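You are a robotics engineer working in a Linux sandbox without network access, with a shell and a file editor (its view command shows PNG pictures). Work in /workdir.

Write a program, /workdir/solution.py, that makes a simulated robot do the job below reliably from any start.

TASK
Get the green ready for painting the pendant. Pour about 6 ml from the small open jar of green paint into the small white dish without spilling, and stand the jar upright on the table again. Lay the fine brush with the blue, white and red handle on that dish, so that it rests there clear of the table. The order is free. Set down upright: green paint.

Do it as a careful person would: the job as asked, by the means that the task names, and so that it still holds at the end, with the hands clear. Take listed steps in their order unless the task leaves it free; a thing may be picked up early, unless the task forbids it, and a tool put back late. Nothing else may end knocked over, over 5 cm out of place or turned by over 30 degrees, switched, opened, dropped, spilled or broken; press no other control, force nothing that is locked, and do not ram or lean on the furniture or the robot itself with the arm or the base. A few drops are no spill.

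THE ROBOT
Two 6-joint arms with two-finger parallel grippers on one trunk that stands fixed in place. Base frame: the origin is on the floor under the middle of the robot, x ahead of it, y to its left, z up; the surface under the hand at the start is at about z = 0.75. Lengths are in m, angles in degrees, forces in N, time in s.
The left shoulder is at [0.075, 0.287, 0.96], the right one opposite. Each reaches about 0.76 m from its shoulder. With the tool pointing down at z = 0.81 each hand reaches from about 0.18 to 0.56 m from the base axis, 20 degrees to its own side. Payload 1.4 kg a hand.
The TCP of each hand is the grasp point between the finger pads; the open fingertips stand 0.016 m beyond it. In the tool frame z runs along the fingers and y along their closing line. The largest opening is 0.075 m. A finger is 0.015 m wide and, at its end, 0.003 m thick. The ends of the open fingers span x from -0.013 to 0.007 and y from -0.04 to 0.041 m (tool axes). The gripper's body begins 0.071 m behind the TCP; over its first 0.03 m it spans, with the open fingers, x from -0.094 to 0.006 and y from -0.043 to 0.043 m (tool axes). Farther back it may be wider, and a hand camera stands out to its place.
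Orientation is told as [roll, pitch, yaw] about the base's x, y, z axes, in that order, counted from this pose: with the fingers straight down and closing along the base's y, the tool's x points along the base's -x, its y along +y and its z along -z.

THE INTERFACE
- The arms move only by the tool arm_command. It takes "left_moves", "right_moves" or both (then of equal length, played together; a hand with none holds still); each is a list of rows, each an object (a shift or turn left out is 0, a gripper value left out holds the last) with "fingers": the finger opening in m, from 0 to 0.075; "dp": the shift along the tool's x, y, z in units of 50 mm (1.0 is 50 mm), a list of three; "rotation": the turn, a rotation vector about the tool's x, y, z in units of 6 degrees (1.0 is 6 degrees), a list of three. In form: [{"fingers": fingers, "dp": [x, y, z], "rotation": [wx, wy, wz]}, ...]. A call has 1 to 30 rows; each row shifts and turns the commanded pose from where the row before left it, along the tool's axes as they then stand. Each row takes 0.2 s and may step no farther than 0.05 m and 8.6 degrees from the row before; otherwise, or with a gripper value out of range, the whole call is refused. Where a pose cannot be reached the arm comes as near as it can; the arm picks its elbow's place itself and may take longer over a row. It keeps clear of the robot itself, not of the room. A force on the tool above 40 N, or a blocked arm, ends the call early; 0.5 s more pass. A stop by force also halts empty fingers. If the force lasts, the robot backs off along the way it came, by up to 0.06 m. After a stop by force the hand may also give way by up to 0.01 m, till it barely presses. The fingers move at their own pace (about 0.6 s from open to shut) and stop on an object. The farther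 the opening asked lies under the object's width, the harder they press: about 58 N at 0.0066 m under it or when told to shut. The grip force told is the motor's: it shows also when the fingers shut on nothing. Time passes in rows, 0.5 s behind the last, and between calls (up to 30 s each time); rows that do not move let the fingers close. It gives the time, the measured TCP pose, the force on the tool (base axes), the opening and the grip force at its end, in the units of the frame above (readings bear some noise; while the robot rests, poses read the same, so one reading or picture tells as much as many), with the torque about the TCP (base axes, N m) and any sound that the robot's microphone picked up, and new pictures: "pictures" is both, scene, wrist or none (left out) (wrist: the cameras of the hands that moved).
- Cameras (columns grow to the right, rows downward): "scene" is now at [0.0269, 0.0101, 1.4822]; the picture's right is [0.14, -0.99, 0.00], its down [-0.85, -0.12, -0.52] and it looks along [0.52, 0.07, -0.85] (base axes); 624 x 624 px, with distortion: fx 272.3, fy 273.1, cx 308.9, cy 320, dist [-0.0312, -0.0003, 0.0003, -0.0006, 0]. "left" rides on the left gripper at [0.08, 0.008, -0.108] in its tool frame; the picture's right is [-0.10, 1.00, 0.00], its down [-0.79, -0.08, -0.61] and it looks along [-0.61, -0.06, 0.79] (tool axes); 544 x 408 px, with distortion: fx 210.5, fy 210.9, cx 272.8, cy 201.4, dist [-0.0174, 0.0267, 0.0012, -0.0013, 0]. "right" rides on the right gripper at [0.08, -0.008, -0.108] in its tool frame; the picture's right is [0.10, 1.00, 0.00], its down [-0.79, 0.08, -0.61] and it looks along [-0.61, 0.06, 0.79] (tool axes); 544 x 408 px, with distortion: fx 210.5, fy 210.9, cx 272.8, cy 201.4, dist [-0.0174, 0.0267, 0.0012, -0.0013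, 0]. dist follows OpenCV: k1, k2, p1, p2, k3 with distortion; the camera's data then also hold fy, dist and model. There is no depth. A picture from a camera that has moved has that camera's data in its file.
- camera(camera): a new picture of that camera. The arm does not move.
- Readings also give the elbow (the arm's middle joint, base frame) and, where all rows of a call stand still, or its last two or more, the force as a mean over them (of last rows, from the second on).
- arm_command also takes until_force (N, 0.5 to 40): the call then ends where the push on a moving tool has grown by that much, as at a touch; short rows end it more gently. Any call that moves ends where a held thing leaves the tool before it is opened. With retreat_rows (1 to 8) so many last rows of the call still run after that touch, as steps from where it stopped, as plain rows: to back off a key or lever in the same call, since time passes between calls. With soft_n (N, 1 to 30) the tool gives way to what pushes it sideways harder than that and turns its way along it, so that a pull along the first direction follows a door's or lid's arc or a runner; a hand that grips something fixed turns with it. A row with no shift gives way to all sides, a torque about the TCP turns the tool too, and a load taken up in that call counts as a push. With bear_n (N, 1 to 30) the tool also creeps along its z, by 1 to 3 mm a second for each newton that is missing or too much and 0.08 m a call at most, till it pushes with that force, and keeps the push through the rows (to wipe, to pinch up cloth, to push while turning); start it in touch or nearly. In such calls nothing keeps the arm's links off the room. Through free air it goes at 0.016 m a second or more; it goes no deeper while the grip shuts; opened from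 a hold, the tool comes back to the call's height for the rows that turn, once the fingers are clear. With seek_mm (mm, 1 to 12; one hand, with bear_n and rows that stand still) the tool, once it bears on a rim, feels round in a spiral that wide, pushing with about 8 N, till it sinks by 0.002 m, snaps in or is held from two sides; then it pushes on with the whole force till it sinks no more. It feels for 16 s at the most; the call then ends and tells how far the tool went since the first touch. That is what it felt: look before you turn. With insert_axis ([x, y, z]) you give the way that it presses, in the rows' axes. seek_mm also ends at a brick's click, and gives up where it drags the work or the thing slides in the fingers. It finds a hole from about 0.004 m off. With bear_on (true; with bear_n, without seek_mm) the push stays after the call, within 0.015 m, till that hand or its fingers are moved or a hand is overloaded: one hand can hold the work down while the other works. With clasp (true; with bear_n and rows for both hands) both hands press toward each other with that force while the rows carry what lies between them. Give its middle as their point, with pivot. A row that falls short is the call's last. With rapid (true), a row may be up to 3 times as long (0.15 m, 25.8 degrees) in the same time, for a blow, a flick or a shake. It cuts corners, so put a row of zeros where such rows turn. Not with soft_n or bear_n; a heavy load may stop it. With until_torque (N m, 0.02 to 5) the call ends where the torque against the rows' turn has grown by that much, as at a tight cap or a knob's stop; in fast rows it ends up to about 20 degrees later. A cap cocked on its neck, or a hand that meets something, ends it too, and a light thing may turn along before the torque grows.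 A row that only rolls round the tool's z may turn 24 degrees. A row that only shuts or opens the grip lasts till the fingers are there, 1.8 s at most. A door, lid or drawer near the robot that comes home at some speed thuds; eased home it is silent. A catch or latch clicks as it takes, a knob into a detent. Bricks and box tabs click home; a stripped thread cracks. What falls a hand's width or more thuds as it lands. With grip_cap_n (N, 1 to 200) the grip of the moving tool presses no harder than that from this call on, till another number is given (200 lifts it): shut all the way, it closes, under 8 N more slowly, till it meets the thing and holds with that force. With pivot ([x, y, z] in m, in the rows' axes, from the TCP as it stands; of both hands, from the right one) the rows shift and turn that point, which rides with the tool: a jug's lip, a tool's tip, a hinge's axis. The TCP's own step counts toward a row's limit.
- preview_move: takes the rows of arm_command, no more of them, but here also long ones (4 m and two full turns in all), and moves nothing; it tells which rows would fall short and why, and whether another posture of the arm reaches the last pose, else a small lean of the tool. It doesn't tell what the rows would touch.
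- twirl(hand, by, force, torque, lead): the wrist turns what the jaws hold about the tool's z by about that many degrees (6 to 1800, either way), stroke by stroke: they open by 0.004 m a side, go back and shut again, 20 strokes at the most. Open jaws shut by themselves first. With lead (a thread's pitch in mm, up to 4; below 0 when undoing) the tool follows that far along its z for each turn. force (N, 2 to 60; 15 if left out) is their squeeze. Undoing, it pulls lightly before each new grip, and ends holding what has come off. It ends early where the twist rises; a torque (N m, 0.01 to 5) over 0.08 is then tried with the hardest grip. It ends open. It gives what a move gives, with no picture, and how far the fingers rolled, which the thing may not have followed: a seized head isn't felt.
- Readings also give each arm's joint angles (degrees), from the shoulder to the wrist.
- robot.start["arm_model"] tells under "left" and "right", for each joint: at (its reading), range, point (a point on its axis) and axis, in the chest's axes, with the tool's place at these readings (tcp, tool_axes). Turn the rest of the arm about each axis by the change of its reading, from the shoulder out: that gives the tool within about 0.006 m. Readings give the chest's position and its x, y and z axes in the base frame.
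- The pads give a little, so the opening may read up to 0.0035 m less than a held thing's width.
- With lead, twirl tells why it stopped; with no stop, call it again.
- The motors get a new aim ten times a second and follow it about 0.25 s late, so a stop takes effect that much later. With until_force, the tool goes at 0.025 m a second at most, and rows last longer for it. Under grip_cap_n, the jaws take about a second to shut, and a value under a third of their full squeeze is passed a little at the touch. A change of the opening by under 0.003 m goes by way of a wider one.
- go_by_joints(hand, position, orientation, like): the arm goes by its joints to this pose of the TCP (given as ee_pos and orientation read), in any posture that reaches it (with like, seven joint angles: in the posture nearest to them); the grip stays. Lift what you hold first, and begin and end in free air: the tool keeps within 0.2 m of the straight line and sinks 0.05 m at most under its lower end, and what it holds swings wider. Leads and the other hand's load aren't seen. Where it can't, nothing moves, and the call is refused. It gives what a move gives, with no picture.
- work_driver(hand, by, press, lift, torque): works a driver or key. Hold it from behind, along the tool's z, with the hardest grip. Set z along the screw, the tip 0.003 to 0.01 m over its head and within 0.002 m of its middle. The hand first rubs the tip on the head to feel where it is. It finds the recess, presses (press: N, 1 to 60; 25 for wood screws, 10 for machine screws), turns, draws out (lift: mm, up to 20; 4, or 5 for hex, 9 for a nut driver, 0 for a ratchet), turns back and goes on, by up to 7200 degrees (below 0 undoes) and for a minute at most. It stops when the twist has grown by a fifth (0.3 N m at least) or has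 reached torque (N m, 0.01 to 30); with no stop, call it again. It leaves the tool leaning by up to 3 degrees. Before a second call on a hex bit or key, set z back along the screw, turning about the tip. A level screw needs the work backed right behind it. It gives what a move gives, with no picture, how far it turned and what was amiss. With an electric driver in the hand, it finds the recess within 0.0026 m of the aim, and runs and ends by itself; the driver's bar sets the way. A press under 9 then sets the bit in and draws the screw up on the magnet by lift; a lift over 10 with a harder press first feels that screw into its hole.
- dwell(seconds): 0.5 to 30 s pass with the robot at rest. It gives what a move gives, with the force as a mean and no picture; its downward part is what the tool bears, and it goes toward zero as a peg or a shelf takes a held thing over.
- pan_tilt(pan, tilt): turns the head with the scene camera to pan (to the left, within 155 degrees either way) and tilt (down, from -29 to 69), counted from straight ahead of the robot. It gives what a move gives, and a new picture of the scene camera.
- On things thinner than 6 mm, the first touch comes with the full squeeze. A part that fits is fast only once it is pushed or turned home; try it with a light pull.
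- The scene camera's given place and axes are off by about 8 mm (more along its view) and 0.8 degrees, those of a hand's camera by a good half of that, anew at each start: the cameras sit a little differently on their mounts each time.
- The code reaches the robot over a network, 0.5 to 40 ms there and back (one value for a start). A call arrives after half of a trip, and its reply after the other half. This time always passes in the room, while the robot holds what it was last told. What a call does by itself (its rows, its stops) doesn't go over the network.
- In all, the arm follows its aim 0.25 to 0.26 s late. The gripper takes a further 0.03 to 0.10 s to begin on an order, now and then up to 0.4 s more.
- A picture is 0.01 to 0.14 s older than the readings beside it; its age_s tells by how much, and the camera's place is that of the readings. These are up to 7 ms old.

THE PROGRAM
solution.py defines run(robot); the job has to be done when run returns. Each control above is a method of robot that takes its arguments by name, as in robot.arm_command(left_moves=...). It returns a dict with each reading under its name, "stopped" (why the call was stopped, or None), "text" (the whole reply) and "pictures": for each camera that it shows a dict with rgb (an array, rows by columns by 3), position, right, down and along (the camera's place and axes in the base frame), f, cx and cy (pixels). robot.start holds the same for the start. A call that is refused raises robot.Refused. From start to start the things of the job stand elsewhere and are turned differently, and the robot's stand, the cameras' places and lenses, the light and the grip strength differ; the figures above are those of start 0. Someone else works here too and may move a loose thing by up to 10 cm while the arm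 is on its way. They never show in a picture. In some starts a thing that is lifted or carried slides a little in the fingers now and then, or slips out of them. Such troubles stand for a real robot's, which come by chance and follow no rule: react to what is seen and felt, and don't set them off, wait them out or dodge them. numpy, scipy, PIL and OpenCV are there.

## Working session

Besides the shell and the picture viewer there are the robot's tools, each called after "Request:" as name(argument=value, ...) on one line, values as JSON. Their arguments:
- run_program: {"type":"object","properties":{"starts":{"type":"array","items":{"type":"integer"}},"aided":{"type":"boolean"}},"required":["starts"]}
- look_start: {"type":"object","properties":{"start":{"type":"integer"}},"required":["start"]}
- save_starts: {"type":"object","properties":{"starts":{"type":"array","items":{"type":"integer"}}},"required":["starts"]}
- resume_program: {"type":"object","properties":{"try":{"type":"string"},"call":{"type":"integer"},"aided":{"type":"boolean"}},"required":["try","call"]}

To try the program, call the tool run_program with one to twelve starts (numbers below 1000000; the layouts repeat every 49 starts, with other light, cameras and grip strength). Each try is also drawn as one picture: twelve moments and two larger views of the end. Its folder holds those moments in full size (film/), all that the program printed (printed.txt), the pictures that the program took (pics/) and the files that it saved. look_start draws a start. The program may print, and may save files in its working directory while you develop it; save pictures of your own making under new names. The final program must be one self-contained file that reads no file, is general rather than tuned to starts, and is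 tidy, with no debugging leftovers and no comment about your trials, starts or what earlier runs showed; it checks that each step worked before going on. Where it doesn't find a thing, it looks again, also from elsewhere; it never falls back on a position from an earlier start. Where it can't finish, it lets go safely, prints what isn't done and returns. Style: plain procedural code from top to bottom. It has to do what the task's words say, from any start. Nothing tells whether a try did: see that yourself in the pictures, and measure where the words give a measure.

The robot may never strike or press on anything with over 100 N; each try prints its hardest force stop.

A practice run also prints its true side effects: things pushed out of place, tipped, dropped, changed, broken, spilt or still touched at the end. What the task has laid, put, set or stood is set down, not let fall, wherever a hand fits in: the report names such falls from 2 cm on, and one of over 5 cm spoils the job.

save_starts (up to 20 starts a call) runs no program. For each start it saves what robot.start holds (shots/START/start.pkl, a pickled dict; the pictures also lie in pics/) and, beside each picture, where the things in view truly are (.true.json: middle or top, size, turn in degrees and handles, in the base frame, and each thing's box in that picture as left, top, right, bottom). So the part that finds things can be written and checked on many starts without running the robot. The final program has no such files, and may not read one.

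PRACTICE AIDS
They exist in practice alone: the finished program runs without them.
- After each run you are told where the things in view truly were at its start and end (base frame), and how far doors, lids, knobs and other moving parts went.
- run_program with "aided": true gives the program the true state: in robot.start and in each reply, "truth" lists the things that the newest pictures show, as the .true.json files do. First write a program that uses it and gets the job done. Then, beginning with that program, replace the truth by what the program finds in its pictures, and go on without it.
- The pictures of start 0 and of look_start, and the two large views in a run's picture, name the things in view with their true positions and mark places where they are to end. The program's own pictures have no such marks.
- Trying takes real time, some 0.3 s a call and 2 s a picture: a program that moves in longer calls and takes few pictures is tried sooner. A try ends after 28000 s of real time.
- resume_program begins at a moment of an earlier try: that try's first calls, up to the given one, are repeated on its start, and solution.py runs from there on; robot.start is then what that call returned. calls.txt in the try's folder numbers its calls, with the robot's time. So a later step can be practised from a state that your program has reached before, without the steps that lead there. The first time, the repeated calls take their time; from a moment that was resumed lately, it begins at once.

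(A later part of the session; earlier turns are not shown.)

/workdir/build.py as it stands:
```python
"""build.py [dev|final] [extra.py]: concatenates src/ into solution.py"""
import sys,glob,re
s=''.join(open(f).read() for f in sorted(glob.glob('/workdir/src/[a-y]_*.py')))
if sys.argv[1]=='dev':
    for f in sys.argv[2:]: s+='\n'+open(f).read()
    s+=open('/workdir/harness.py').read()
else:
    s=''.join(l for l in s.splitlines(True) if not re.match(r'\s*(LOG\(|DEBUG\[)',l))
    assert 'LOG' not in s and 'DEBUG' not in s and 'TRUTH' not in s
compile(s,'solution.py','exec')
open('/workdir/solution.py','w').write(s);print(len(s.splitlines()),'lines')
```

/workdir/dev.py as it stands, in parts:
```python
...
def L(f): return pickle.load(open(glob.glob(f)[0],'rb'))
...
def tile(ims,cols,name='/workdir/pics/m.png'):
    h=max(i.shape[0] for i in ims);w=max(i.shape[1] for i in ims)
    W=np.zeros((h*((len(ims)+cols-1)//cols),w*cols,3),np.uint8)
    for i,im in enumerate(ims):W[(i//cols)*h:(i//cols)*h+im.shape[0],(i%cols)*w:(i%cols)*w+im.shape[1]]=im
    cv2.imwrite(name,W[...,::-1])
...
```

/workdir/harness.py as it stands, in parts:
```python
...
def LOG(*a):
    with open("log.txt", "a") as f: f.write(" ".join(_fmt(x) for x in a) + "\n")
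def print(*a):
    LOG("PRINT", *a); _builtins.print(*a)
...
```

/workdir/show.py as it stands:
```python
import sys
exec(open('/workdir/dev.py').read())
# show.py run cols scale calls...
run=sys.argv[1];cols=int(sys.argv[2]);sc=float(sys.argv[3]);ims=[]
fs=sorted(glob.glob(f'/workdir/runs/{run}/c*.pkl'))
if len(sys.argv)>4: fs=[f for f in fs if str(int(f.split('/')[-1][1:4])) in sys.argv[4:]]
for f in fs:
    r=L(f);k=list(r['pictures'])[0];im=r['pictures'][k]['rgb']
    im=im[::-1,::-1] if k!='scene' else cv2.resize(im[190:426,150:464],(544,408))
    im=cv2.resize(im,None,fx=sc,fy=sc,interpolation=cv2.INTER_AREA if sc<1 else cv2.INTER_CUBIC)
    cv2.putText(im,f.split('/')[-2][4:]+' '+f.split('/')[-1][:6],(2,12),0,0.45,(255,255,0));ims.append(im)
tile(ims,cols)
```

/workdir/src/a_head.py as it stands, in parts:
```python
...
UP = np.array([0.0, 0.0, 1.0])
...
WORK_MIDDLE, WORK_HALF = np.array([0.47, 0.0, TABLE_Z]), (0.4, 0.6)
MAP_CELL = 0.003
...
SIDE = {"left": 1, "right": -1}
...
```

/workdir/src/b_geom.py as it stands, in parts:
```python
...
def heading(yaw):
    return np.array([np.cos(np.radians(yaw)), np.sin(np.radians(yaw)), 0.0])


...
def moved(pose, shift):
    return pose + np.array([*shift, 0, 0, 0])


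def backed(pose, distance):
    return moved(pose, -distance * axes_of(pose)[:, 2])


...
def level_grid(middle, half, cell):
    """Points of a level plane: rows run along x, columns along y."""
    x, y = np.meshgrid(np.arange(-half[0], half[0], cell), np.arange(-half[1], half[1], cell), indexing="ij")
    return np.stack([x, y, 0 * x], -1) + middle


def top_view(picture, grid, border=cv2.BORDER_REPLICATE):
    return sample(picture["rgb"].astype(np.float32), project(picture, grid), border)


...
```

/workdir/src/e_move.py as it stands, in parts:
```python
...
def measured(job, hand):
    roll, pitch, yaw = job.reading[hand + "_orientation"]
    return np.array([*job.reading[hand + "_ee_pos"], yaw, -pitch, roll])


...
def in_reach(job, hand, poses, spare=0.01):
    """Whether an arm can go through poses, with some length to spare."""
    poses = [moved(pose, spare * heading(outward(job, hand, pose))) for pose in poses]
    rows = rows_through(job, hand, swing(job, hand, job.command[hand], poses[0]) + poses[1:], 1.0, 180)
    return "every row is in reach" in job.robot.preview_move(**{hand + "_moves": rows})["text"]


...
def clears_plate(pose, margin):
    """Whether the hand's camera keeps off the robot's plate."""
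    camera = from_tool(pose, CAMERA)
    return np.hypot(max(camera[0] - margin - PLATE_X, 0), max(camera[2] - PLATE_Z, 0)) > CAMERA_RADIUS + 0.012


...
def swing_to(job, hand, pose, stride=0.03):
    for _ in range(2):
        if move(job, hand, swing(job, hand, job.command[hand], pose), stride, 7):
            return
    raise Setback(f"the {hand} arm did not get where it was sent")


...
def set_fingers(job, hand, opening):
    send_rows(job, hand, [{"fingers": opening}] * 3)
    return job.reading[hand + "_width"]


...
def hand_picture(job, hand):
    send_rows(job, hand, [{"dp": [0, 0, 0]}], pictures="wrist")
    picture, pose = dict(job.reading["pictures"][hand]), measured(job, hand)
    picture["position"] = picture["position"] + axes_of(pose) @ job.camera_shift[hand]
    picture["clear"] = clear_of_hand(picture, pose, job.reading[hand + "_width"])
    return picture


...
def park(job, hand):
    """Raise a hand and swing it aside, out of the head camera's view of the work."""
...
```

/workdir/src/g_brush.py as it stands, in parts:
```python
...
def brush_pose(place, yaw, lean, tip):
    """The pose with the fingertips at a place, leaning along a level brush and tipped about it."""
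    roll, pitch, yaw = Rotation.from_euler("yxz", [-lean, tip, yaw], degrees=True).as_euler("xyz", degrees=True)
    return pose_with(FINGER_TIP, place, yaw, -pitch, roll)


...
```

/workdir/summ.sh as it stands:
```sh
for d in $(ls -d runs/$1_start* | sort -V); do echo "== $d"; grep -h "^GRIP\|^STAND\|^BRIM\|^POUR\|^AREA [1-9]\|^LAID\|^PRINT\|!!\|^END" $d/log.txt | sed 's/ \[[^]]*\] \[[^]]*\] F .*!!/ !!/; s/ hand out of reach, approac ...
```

```bash
cd /workdir && sh summ.sh 044 110; grep -v "^      pv" runs/044_start42/log.txt | grep -n "search_brush\|truth\|picture\|PRINT\|[lr]P " | cut -c1-140 | sed -n '30,75p'; ls runs/044_start42/*.pkl | tr '\n' ' ' | sed 's#runs/044_start42/##g'
```

```text
== runs/044_start42
GRIP 0.0292 51.9 [0.0012 -0 0.0033] 43.8
BRIM [-0.0066 -0.0003 0.0009] 0.5466
POUR 43.8 109.9 [[0.242 -0.108 0.84] -13 106] [[0.225 -0.134 0.763] -159 0]
AREA 1446
STAND [0.3822 -0.1296 0.7819] dz 0.006118
STAND [0.4048 -0.2022 0.7831] dz 0.007383
STAND [0.4528 -0.2665 0.7816] dz 0.005808
PRINT Setback: the brush is not where it was expected
PRINT Setback: cannot find the brush
PRINT Setback: cannot find the brush
PRINT Setback: cannot find the brush
PRINT Setback: cannot find the brush
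PRINT Setback: cannot find the brush
PRINT Setback: cannot find the brush
PRINT Not done: laying the brush on the dish
PRINT Traceback (most recent call last):
END calls 324 clock 510.6 real 942.4
== runs/044_start88
GRIP 0.0286 53.8 [0.0013 -0 0.0014] 43.9
STAND [0.5343 -0.0803 0.7679] dz -8.966e-05
GRIP 0.0285 53.7 [0.0033 -0 0.0041] 44
BRIM [-0.0002 0.0025 -0.0022] 0.6255
POUR 44 110.7 [[0.6 0.099 0.845] 122 107] [[0.577 0.096 0.763] 129 0]
AREA 1423
STAND [0.4529 0.0535 0.7778] dz -0.0003972
PRINT Setback: the brush is not where it was expected
LAID [0.0033 -0.0013 0.0025]
END calls 370 clock 232.3 real 491.4
== runs/044_start91
GRIP 0.0294 51.5 [0.0028 0 -0.0017] 42.7
BRIM [-0.0073 0.0008 0.0018] 0.5226
POUR 42.7 110.3 [[0.244 -0.106 0.839] -42 109] [[0.225 -0.134 0.763] -159 0]
AREA 1357
STAND [0.3856 -0.1307 0.7846] dz 0.01422
STAND [0.4143 -0.1999 0.7843] dz 0.01389
STAND [0.4563 -0.264 0.783] dz 0.01263
PRINT Setback: the brush is not where it was expected
LAID [0.0101 0.0077 0.0025]
END calls 251 clock 224.8 real 468.2
== runs/044_start97
GRIP 0.0286 53.7 [0.0026 -0 0.002] 43.7
BRIM [-0.0004 0.0005 -0.0006] 0.453
POUR 43.7 110.7 [[0.387 -0.006 0.84] 109 111] [[0.371 -0.014 0.763] -67 0]
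AREA 1417
STAND [0.4728 0.0858 0.766] dz 0.000825
LAID [0.0016 0.004 0.0025]
END calls 164 clock 175.3 real 347.8
== runs/044_start125
GRIP 0.0275 57.3 [0.0024 -0 0.0051] 52.9
BRIM [0.0027 -0.0035 0.0009] 0.6951
POUR 52.9 110.1 [[0.248 0.108 0.828] -116 110] [[0.253 0.115 0.763] 134 0]
AREA 1330
STAND [0.352 0.0162 0.7666] dz -0.001975
LAID [0.0056 0.0136 0.0025]
END calls 168 clock 158.1 real 334.4
== runs/044_start146
GRIP 0.0286 53.8 [0.0008 -0 0.0019] 43.7
PRINT Setback: the jar has slid in the fingers
STAND [0.6432 0.1465 0.7673] dz 0.001198
GRIP 0.0277 53.8 [0.0059 -0 0.0027] 43.9
PRINT Setback: the jar has slid in the fingers
STAND [0.607 0.0859 0.7681] dz 0.0008638
GRIP 0.0272 54.2 [0.0043 -0 0.0062] 53.1
BRIM [0.0006 -0.0009 -0.0001] 0.7095
POUR 53.1 110.2 [[0.379 -0.019 0.835] 91 113] [[0.371 -0.014 0.763] -67 0]
AREA 1426
STAND [0.5023 0.0368 0.7689] dz 0.001225
LAID [0.0002 0.0016 0.0025]
END calls 289 clock 265.6 real 511.3
== runs/044_start155
GRIP 0.0242 59.4 [0.016 -0 0.0178] 62.1
STAND [0.6288 0.0743 0.7767] dz -0.00132
GRIP 0.0281 58.5 [0.003 -0 0.0028] 43.9
BRIM [-0.0004 -0.0027 0.0014] 0.603
POUR 43.9 109.9 [[0.301 0.117 0.843] 164 107] [[0.294 0.132 0.763] -111 0]
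AREA 1294
STAND [0.4188 0.0563 0.7753] dz -0.0003687
PRINT Setback: the brush is not where it was expected
LAID [-0.001 0.005 0.0025]
END calls 298 clock 249.7 real 481.1
59:   #75 t=51.7 rP 1 [0.3459 -0.0794 0.8076] [-0.5 -44.4 32.7] F [-1.5 -2.1 0.8] w 0.0291 51.9
60:held jar [0.0017 -0.0007 0.0017] 0.4933 0.0008935 truth [[0.354 -0.099 0.789] 170 2]
62:   #77 t=54.3 rP 1 [0.3279 -0.0424 0.8031] [-0.7 -43.9 42.8] F [-0.9 -2.8 0.3] w 0.0283 52.2
63:held jar [0.0023 -0.0003 0.0029] 0.5509 0.000734 truth [[0.338 -0.064 0.783] -179 3]
65:   #79 t=56.6 rP 1 [0.3214 -0.0316 0.8001] [-0.7 -43.8 46.4] F [0.3 -2.1 1.7] w 0.0283 51.7
66:held jar [0.002 -0.0002 0.0034] 0.5882 0.0007437 truth [[0.332 -0.053 0.78] -175 3]
70:   #85 t=65.5 rP 1 [0.2448 -0.151 0.8481] [-0.4 5.1 -63.3] F [-0.3 0.8 -2.8] w 0.0282 52.4
71:held jar [0.0041 -0.001 -0.0012] 0.7452 0.0009985 truth [[0.243 -0.161 0.842] 64 46]
73:fit_dish [0.2315 -0.1188 0.7812] 0.7749 [1.871 1.319] truth [[0.225 -0.134 0.763] -159 0]
76:   #88 t=69.2 rP 1 [0.2303 -0.1022 0.8226] [1 21.3 -71.6] F [-0.3 1.5 1.6] w 0.0282 52.2
77:held jar [0.0024 -0.0009 0.0019] 0.744 0.000924 truth [[0.23 -0.113 0.815] 46 61]
80:   #91 t=81.8 rP 1 [0.2341 -0.1087 0.8437] [2.3 66.1 -84.8] F [-0.4 1 1] w 0.0282 52.1
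84:   #95 t=91.3 rP 1 [0.2454 -0.1475 0.8519] [-0.2 5.4 -63] F [0.6 0.9 -3.2] w 0.028 51.4
85:held jar [0.004 -0.001 -0.0016] 0.758 0.001126 truth [[0.244 -0.157 0.846] 64 46]
87:fit_dish [0.2316 -0.1188 0.7814] 0.767 [1.452 0.9635] truth [[0.225 -0.134 0.763] -159 0]
92:   #99 t=100.5 rP 1 [0.3427 -0.0548 0.8029] [-0.6 -43.6 47.3] F [3.1 2.8 -2.4] w 0.028 52.6
93:held jar [0.0038 -0.0003 -0.0011] 0.5702 0.0005368 truth [[0.35 -0.073 0.782] -174 3]
95:   #101 t=103.0 rP 1 [0.3605 -0.0867 0.8011] [-0.7 -43.8 47.4] F [0.9 1.3 -2.1] w 0.028 52.2
96:held jar [0.0043 -0.0003 -0.0016] 0.5628 0.0004265 truth [[0.366 -0.102 0.782] -174 3]
98:   #103 t=105.6 rP 1 [0.3743 -0.1202 0.7985] [-0.9 -44 48.1] F [1.4 1.7 -2.2] w 0.028 52.6
99:held jar [0.003 0.0001 0.0029] 0.6082 0.001307 truth [[0.378 -0.132 0.78] -173 2]
101:   #105 t=107.7 rP 1 [0.3768 -0.1323 0.7981] [-0.7 -43.7 48] F [1.5 1.6 -2.2] w 0.028 51.5
102:held jar [0.0028 -0.0001 0.0028] 0.6038 0.001039 truth [[0.38 -0.143 0.78] -173 2]
115:   #117 t=117.5 rP 1 [0.3856 -0.1621 0.8115] [-0.6 -43.2 35.1] F [2.6 1.6 -1.5] w 0.028 52.3
116:held jar [0.0033 -0 0.0018] 0.51 0.0008426 truth [[0.388 -0.171 0.794] 174 3]
118:   #119 t=120.0 rP 1 [0.3959 -0.1932 0.8085] [-0.7 -44.2 21.5] F [-0.9 0.1 2.4] w 0.028 51.7
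119:held jar [0.003 -0.0001 0.002] 0.4884 0.0008307 truth [[0.398 -0.201 0.791] 160 3]
121:   #121 t=122.1 rP 1 [0.3994 -0.2023 0.8035] [-0.7 -44.1 17.1] F [0 0.9 2.1] w 0.028 51.6
122:held jar [0.0032 -0.0002 0.0011] 0.5077 0.0004624 truth [[0.401 -0.21 0.786] 156 3]
136:   #134 t=132.6 rP 1 [0.4237 -0.2315 0.8149] [-0.6 -44.5 11.4] F [-2.3 0.1 1.6] w 0.028 51.7
137:held jar [0.0032 -0.0001 0.0017] 0.5536 0.0007418 truth [[0.425 -0.236 0.798] 150 2]
139:   #136 t=135.2 rP 1 [0.445 -0.266 0.8015] [-0.7 -44.1 5.9] F [-2.9 1.1 1.4] w 0.028 51.5
140:held jar [0.0031 -0.0004 0.0021] 0.5766 0.0009401 truth [[0.446 -0.269 0.785] 145 3]
153:   #148 t=146.1 rP 1 [0.4559 -0.2655 0.8373] [-0.5 -43.6 5.5] F [0.1 -0.2 -2.9] w 0.0601 0.1
154:fit_jar [0.4558 -0.265 0.7856] 0.7573 truth [[0.455 -0.269 0.768] 145 0]
156:   #150 picture scene
158:search_brush 0.2794 [0.2167 -0.3277 0.75] 48
165:   #168 t=159.7 rP 1 [0.2212 -0.3259 0.8888] [-1.1 11.3 47.6] F [0.1 -0.9 1.5] w 0.0504 0
166:search_brush 0.6412 [0.2083 -0.3444 0.75] 43
167:truth [[0.204 -0.344 0.753] 46 0]
170:   #174 t=164.6 rP 1 [0.2147 -0.3443 0.793] [-1 11.7 43] F [0.1 -0.1 1.4] w 0.0224 0.1
171:search_brush 0.09135 [0.0791 -0.4745 0.75] 35
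172:truth [[0.131 -0.34 0.753] 50 0]
173:PRINT Setback: the brush is not where it was expected
178:   #179 picture scene
180:search_brush 0.02778 [0.2204 -0.5529 0.75] 9
c002_left.pkl c004_right.pkl c005_scene.pkl c042_right.pkl c047_right.pkl c050_right.pkl c053_right.pkl c057_right.pkl c059_right.pkl c061_right.pkl c063_right.pkl c065_right.pkl c067_right.pkl c069_right.pkl c071_right.pkl c073_right.pkl c075_right.pkl c077_right.pkl c079_right.pkl c085_right.pkl c088_right.pkl c091_right.pkl c095_right.pkl c099_right.pkl c101_right.pkl c103_right.pkl c105_right.pkl c117_right.pkl c119_right.pkl c121_right.pkl c134_right.pkl c136_right.pkl c148_right.pkl c150_scene.pkl c168_right.pkl c174_right.pkl c179_scene.pkl c180_scene.pkl c181_scene.pkl c184_right.pkl c188_left.pkl c192_right.pkl c196_left.pkl c200_scene.pkl c201_scene.pkl c202_scene.pkl c205_right.pkl c209_left.pkl c213_right.pkl c217_left.pkl c221_scene.pkl c222_scene.pkl c223_scene.pkl c226_right.pkl c230_left.pkl c234_right.pkl c238_left.pkl c242_scene.pkl c243_scene.pkl c244_scene.pkl c247_right.pkl c251_left.pkl c255_right.pkl c259_left.pkl c263_scene.pkl c264_scene.pkl c265_scene.pkl c268_right.pkl c272_left.pkl c276_right.pkl c280_left.pkl c284_scene.pkl c285_scene.pkl c286_scene.pkl c289_right.pkl c293_left.pkl c297_right.pkl c301_left.pkl c305_scene.pkl c306_scene.pkl c307_scene.pkl c308_scene.pkl c311_right.pkl c315_left.pkl c319_right.pkl c323_left.pkl 
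```

View /workdir/runs/044_start42/film.png

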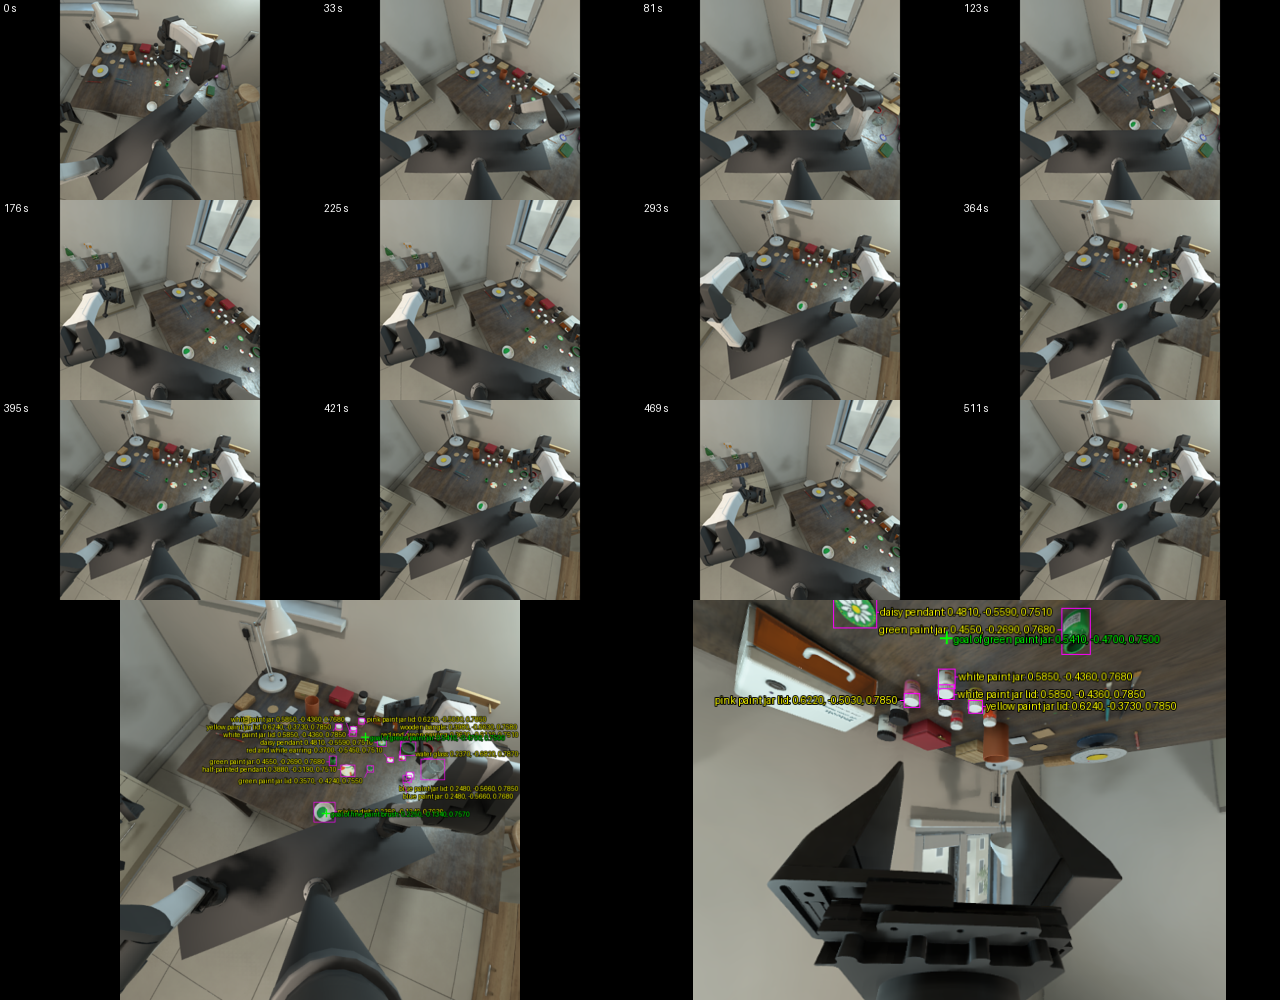

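```bash
cd /workdir
python show.py 044_start42 2 1 174 184 188 192; cat kin.py | head -60; cat exp/base.py; grep -h "^truth\|brush is not" runs/0[2-4]*/log.txt | grep -B1 "brush is not" | grep truth | sort -u | cut -c7- | paste - - -
```

```text
import numpy as np
from scipy.spatial.transform import Rotation as Rot
DOWN=np.diag([-1.,1.,-1.])
def rotv(v): return Rot.from_rotvec(v).as_matrix()
def tool_R(yaw,tilt,roll=0):
    return Rot.from_euler('xyz',[roll,-tilt,yaw],degrees=True).as_matrix()@DOWN
def fk(m,q,chest=np.array([0,0,0.96])):
    R=np.eye(3);t=chest.copy();pts=[];axs=[]
    for i in range(7):
        a=np.array(m['axis'][i]);p=np.array(m['point'][i])
        pts.append(R@p+t);axs.append(R@a)
        Ri=rotv(a*np.radians(q[i]-m['at'][i]))
        t=t+R@(p-Ri@p);R=R@Ri
    return R@np.array(m['tcp'])+t,R@np.array(m['tool_axes']).T,np.array(pts),np.array(axs)
def ik(m,p,R,q0,n=60):
    q=np.array(q0,float);lo,hi=np.array(m['range']).T
    for _ in range(n):
        pp,RR,pts,axs=fk(m,q)
        e=np.r_[p-pp,0.2*Rot.from_matrix(R@RR.T).as_rotvec()]
        if np.linalg.norm(e)<1e-4:break
        J=np.vstack([np.cross(axs,pp-pts).T,0.2*axs.T])
        dq=np.degrees(J.T@np.linalg.solve(J@J.T+1e-4*np.eye(6),e))
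        q=np.clip(q+dq*min(1,20/abs(dq).max()),lo,hi)
    return q,np.linalg.norm(e)
def newjob(robot):
    job = SimpleNamespace(robot=robot, reading=robot.dwell(seconds=0.5), command={}, camera_shift={}, held=None, poured=False,
                          seen={}, grid=level_grid(WORK_MIDDLE, WORK_HALF, 0.003), room=None)
    for hand in SIDE:
        job.command[hand], job.camera_shift[hand] = measured(job, hand), np.zeros(3)
    return job
def shoulder(job, hand):
    return np.array([0.06, 0.3 * SIDE[hand], 0.92])
[[0.131 -0.34 0.753] 50 0]	[[0.218 -0.12 0.753] 102 0]	[[0.219 -0.102 0.753] -98 0]
[[0.227 -0.146 0.753] 87 0]	[[0.233 -0.185 0.753] 43 0]	[[0.273 -0.038 0.753] -101 0]
[[0.273 -0.131 0.753] 92 0]	[[0.275 -0.154 0.753] 92 0]	[[0.286 -0.188 0.753] 44 135]
[[0.289 -0.088 0.753] 107 0]	[[0.29 -0.308 0.753] 41 0]	[[0.3 -0.156 0.753] 91 0]
[[0.307 -0.241 0.753] 172 180]	[[0.309 -0.068 0.753] 79 0]	[[0.322 0.023 0.753] 109 135]
[[0.348 -0.099 0.753] -38 180]	[[0.37 -0.149 0.753] 65 135]	[[0.417 -0.078 0.753] 1 90]
[[0.424 -0.21 0.753] -24 0]	[[0.424 0.014 0.753] -72 0]	
```

View /workdir/pics/m.png

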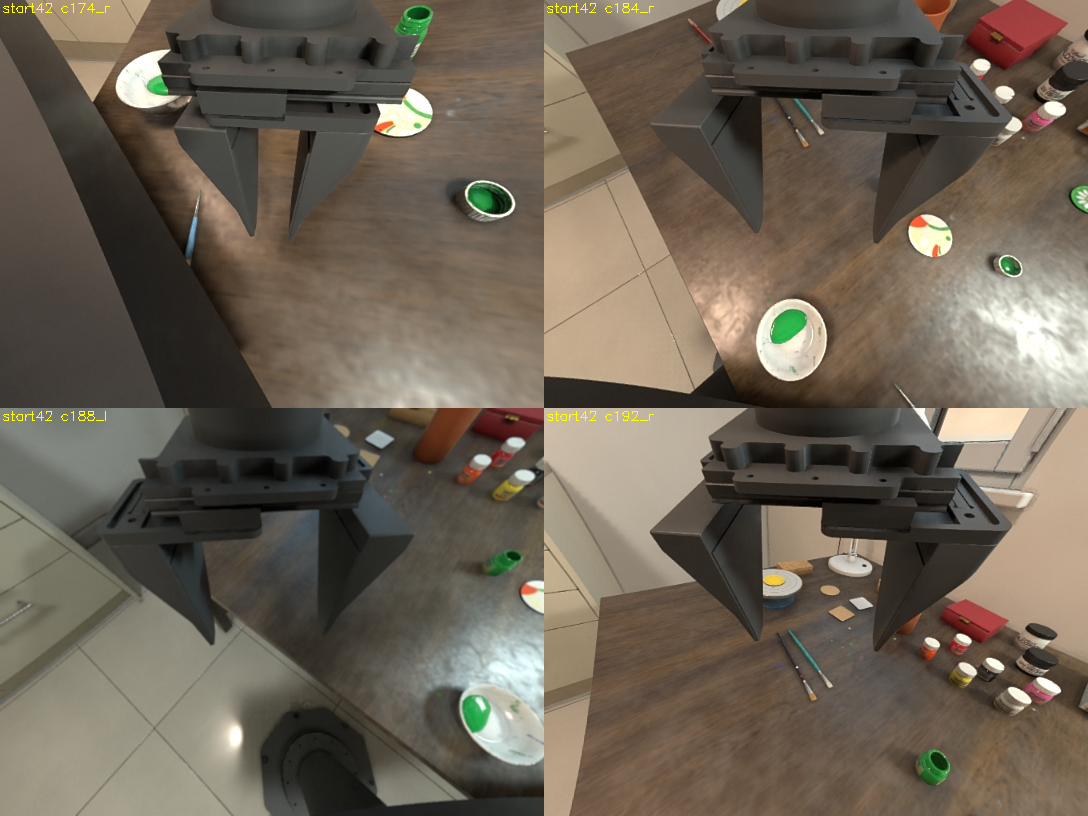

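```bash
cd /workdir && cat > exp/p9.py <<'E'
def run(robot):
    job = SimpleNamespace(robot=robot, reading=robot.start, command={}, camera_shift={}, held=None, seen={},
                          grid=level_grid(WORK_MIDDLE, WORK_HALF, MAP_CELL), room=None, missed=set(), attempt=0)
    for hand in SIDE:
        job.command[hand], job.camera_shift[hand] = measured(job, hand), np.zeros(3)
    for hand in SIDE:
        park(job, hand)
    set_fingers(job, "right", 0.022)
    middle = np.array([0.131, -0.34, 0.75])
    for off in (0, 0.03, 0.06):
      for tip in (0, 15, 30):
        row = []
        for lean in (-12, -24, -36, -48, -60):
            p = brush_pose(middle + off * heading(50), 50, lean, tip)
            row.append("%d%d%d%d" % (in_reach(job, "right", [p], 0), in_reach(job, "right", [backed(p, 0.06)], 0), in_reach(job, "right", [moved(p, 0.025 * UP)], 0), clears_plate(p, 0)))
        LOG("R", off, tip, *row)
    for x, y, z, yaw, lean in ((0.25, -0.32, 0.9, 0, -15), (0.27, -0.32, 0.87, 0, -30), (0.3, -0.33, 0.88, 0, -20), (0.32, -0.35, 0.87, 60, -10), (0.35, -0.4, 0.87, 100, 0)):
        p = np.array([x, y, z, yaw, lean, 0])
        ok = in_reach(job, "right", [p], 0)
        LOG("R view", p, ok)
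        if ok:
            set_fingers(job, "right", 0.075)
            swing_to(job, "right", p); hand_picture(job, "right")
E
python build.py dev exp/p9.py
```

```text
1263 lines
```

Request:
run_program(starts=[42], aided=true)

```text
start 42: the program ran to its end; ended at 29 s after 158 calls; force stops 0; side effects: none; picture: runs/045_start42/film.png
truly, at the start (base frame, m): green paint jar middle [0.313, -0.371, 0.768], turned 81.0 degrees; mixing dish middle [0.225, -0.134, 0.763], turned -159.0 degrees; fine paint brush middle [0.204, -0.344, 0.753], turned 46.0 degrees; green paint jar lid middle [0.357, -0.424, 0.755], turned -135.0 degrees; half-painted pendant middle [0.388, -0.319, 0.751], turned -135.0 degrees; blue paint jar lid middle [0.248, -0.566, 0.785], turned -125.0 degrees; blue paint jar middle [0.248, -0.566, 0.768], turned -125.0 degrees; red and white earring middle [0.37, -0.545, 0.751], turned 77.0 degrees; wooden liner brush middle [0.12, -0.537, 0.753], turned 58.0 degrees; cotton bud middle [0.159, -0.597, 0.752], turned 25.0 degrees; red and green earring middle [0.362, -0.611, 0.751], turned -115.0 degrees; cotton bud middle [0.158, -0.631, 0.752], turned 36.0 degrees; daisy pendant middle [0.481, -0.559, 0.751], turned -160.0 degrees; white paint jar lid middle [0.585, -0.436, 0.785], turned -143.0 degrees; water glass middle [0.237, -0.682, 0.787], turned -135.0 degrees; white paint jar middle [0.585, -0.436, 0.768], turned -143.0 degrees
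truly, at the end (base frame, m): green paint jar middle [0.313, -0.371, 0.768], turned 81.0 degrees; mixing dish middle [0.225, -0.134, 0.763], turned -159.0 degrees; fine paint brush middle [0.204, -0.344, 0.753], turned 46.0 degrees; green paint jar lid middle [0.357, -0.424, 0.755], turned -135.0 degrees; half-painted pendant middle [0.388, -0.319, 0.751], turned -135.0 degrees; red and white earring middle [0.37, -0.545, 0.751], turned 77.0 degrees; daisy pendant middle [0.481, -0.559, 0.751], turned -160.0 degrees; red and green earring middle [0.362, -0.611, 0.751], turned -115.0 degrees; white paint jar lid middle [0.585, -0.436, 0.785], turned -143.0 degrees; white paint jar middle [0.585, -0.436, 0.768], turned -143.0 degrees; yellow paint jar lid middle [0.624, -0.373, 0.785], turned -113.0 degrees; yellow paint jar middle [0.624, -0.373, 0.768], turned -113.0 degrees; wooden bangle middle [0.398, -0.663, 0.758], turned -135.0 degrees; wooden liner brush middle [0.12, -0.537, 0.753], turned 58.0 degrees; pink paint jar middle [0.622, -0.503, 0.768], turned -123.0 degrees; black paint jar lid middle [0.652, -0.434, 0.785], turned -160.0 degrees
```

```bash
cd /workdir && grep "^R\|rP" runs/045_start42/log.txt; grep pv runs/045_start42/log.txt | sed 's/[0-9.]\+/N/g' | sort | uniq -c; python show.py 045_start42 3 0.7 $(ls runs/045_start42/c*_right.pkl | sed 's/.*c0*\([0-9]*\)_right.*/\1/')
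```

```text
R 0 0 0001 0001 0001 0001 0000
R 0 15 0000 0001 0001 0001 0101
R 0 30 0000 0000 0101 0101 0101
R 0.03 0 0001 0001 0001 0101 1101
R 0.03 15 0000 0101 0101 0101 1101
R 0.03 30 0100 0101 1101 1101 1101
R 0.06 0 0101 0101 1111 1111 1111
R 0.06 15 1100 1111 1111 1111 1111
R 0.06 30 1110 1111 1111 1111 1111
R view [0.25 -0.32 0.9 0 -15 0] True
   #142 t=15.1 rP 1 [0.2518 -0.3214 0.8974] [0.4 13.9 -0.2] F [-2.7 -0.4 -0.5] w 0.075 0
R view [0.27 -0.32 0.87 0 -30 0] True
   #146 t=18.1 rP 1 [0.2727 -0.3207 0.8705] [0.6 28.8 -0.1] F [-3.7 0 0.8] w 0.075 0
R view [0.3 -0.33 0.88 0 -20 0] True
   #150 t=20.9 rP 1 [0.2984 -0.3293 0.8782] [0.3 20.9 -0.1] F [0.1 0.6 -1.7] w 0.075 0
R view [0.32 -0.35 0.87 60 -10 0] True
   #154 t=25.2 rP 1 [0.3219 -0.3512 0.8688] [0.3 10.1 59.4] F [3.1 -0.2 -0.4] w 0.075 0.1
R view [0.35 -0.4 0.87 100 0 0] True
   #158 t=28.8 rP 1 [0.3499 -0.4005 0.8678] [0.2 0.2 99.8] F [0.3 1.3 -1.6] w 0.075 0
     65       pv r every row is in reach
     45       pv r right hand would fall short: row N (row N: the arm would meet the robot's body; short by N m and N degrees; no clear posture reaches the last p
     27       pv r right hand would fall short: row N (row N: the arm would meet the robot's body; short by N m and N degrees; no clear posture reaches the last po
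      3       pv r right hand would fall short: row N (row N: the arm would meet the robot's body; short by N m and N degrees; no clear posture reaches the last pos
```

View /workdir/pics/m.png

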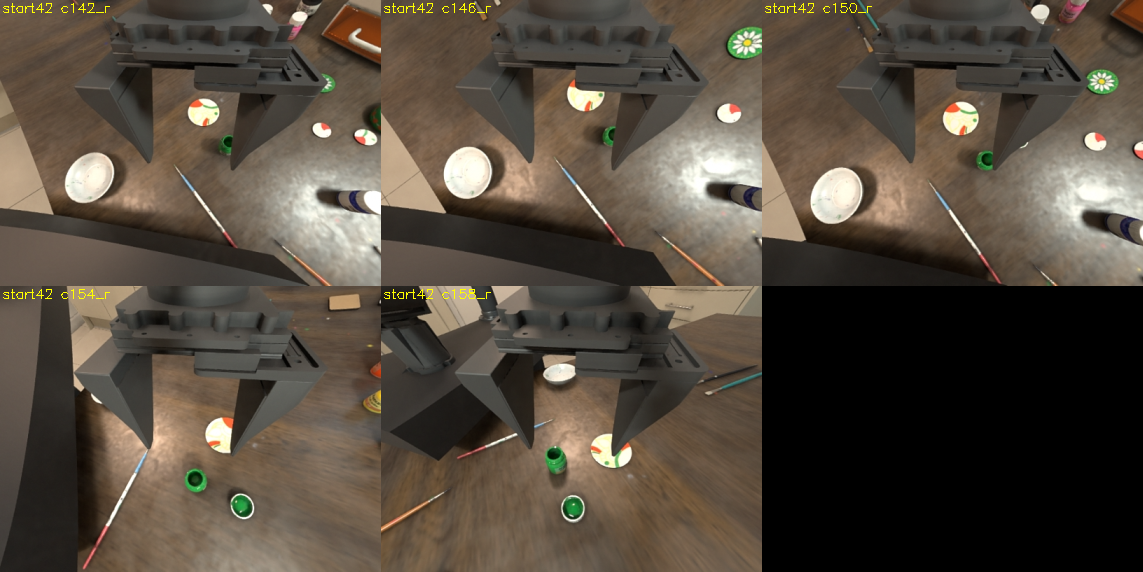

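```bash
cd /workdir
python - <<'E'
exec(open('/workdir/dev.py').read())
ims=[]
for s in (46,0):
    P=L(f'shots/{s}/start.pkl')['pictures']['scene'] if s else L('runs/039_start98/c005_scene.pkl')['pictures']['scene']
    T={t['name']:t for t in json.load(open(f'shots/{s}/pics/000_scene.true.json'))['things']};c=np.array(T['work table']['top']);print(T['work table'])
    g=level_grid(np.array([0.65,0,0.75]),(0.55,0.85),0.0025);v=np.clip(top_view(P,g)*1.6,0,255).astype(np.uint8)
    d=np.abs(g-c)[...,:2]/[0.295,0.72];m=(d.max(-1)<1);e=m^ndimage.binary_erosion(m);e[:,::4]=0;e[:,1::4]=0;v[e]=[255,255,0]
    ims.append(v[::-1,::-1])
tile(ims,2)
E
```

```text
{'name': 'work table', 'top': [0.865, -0.05, 0.75], 'size': [1.44, 0.59], 'yaw': -90.0}
{'name': 'work table', 'top': [0.765, -0.05, 0.75], 'size': [1.44, 0.59], 'yaw': -90.0}
```

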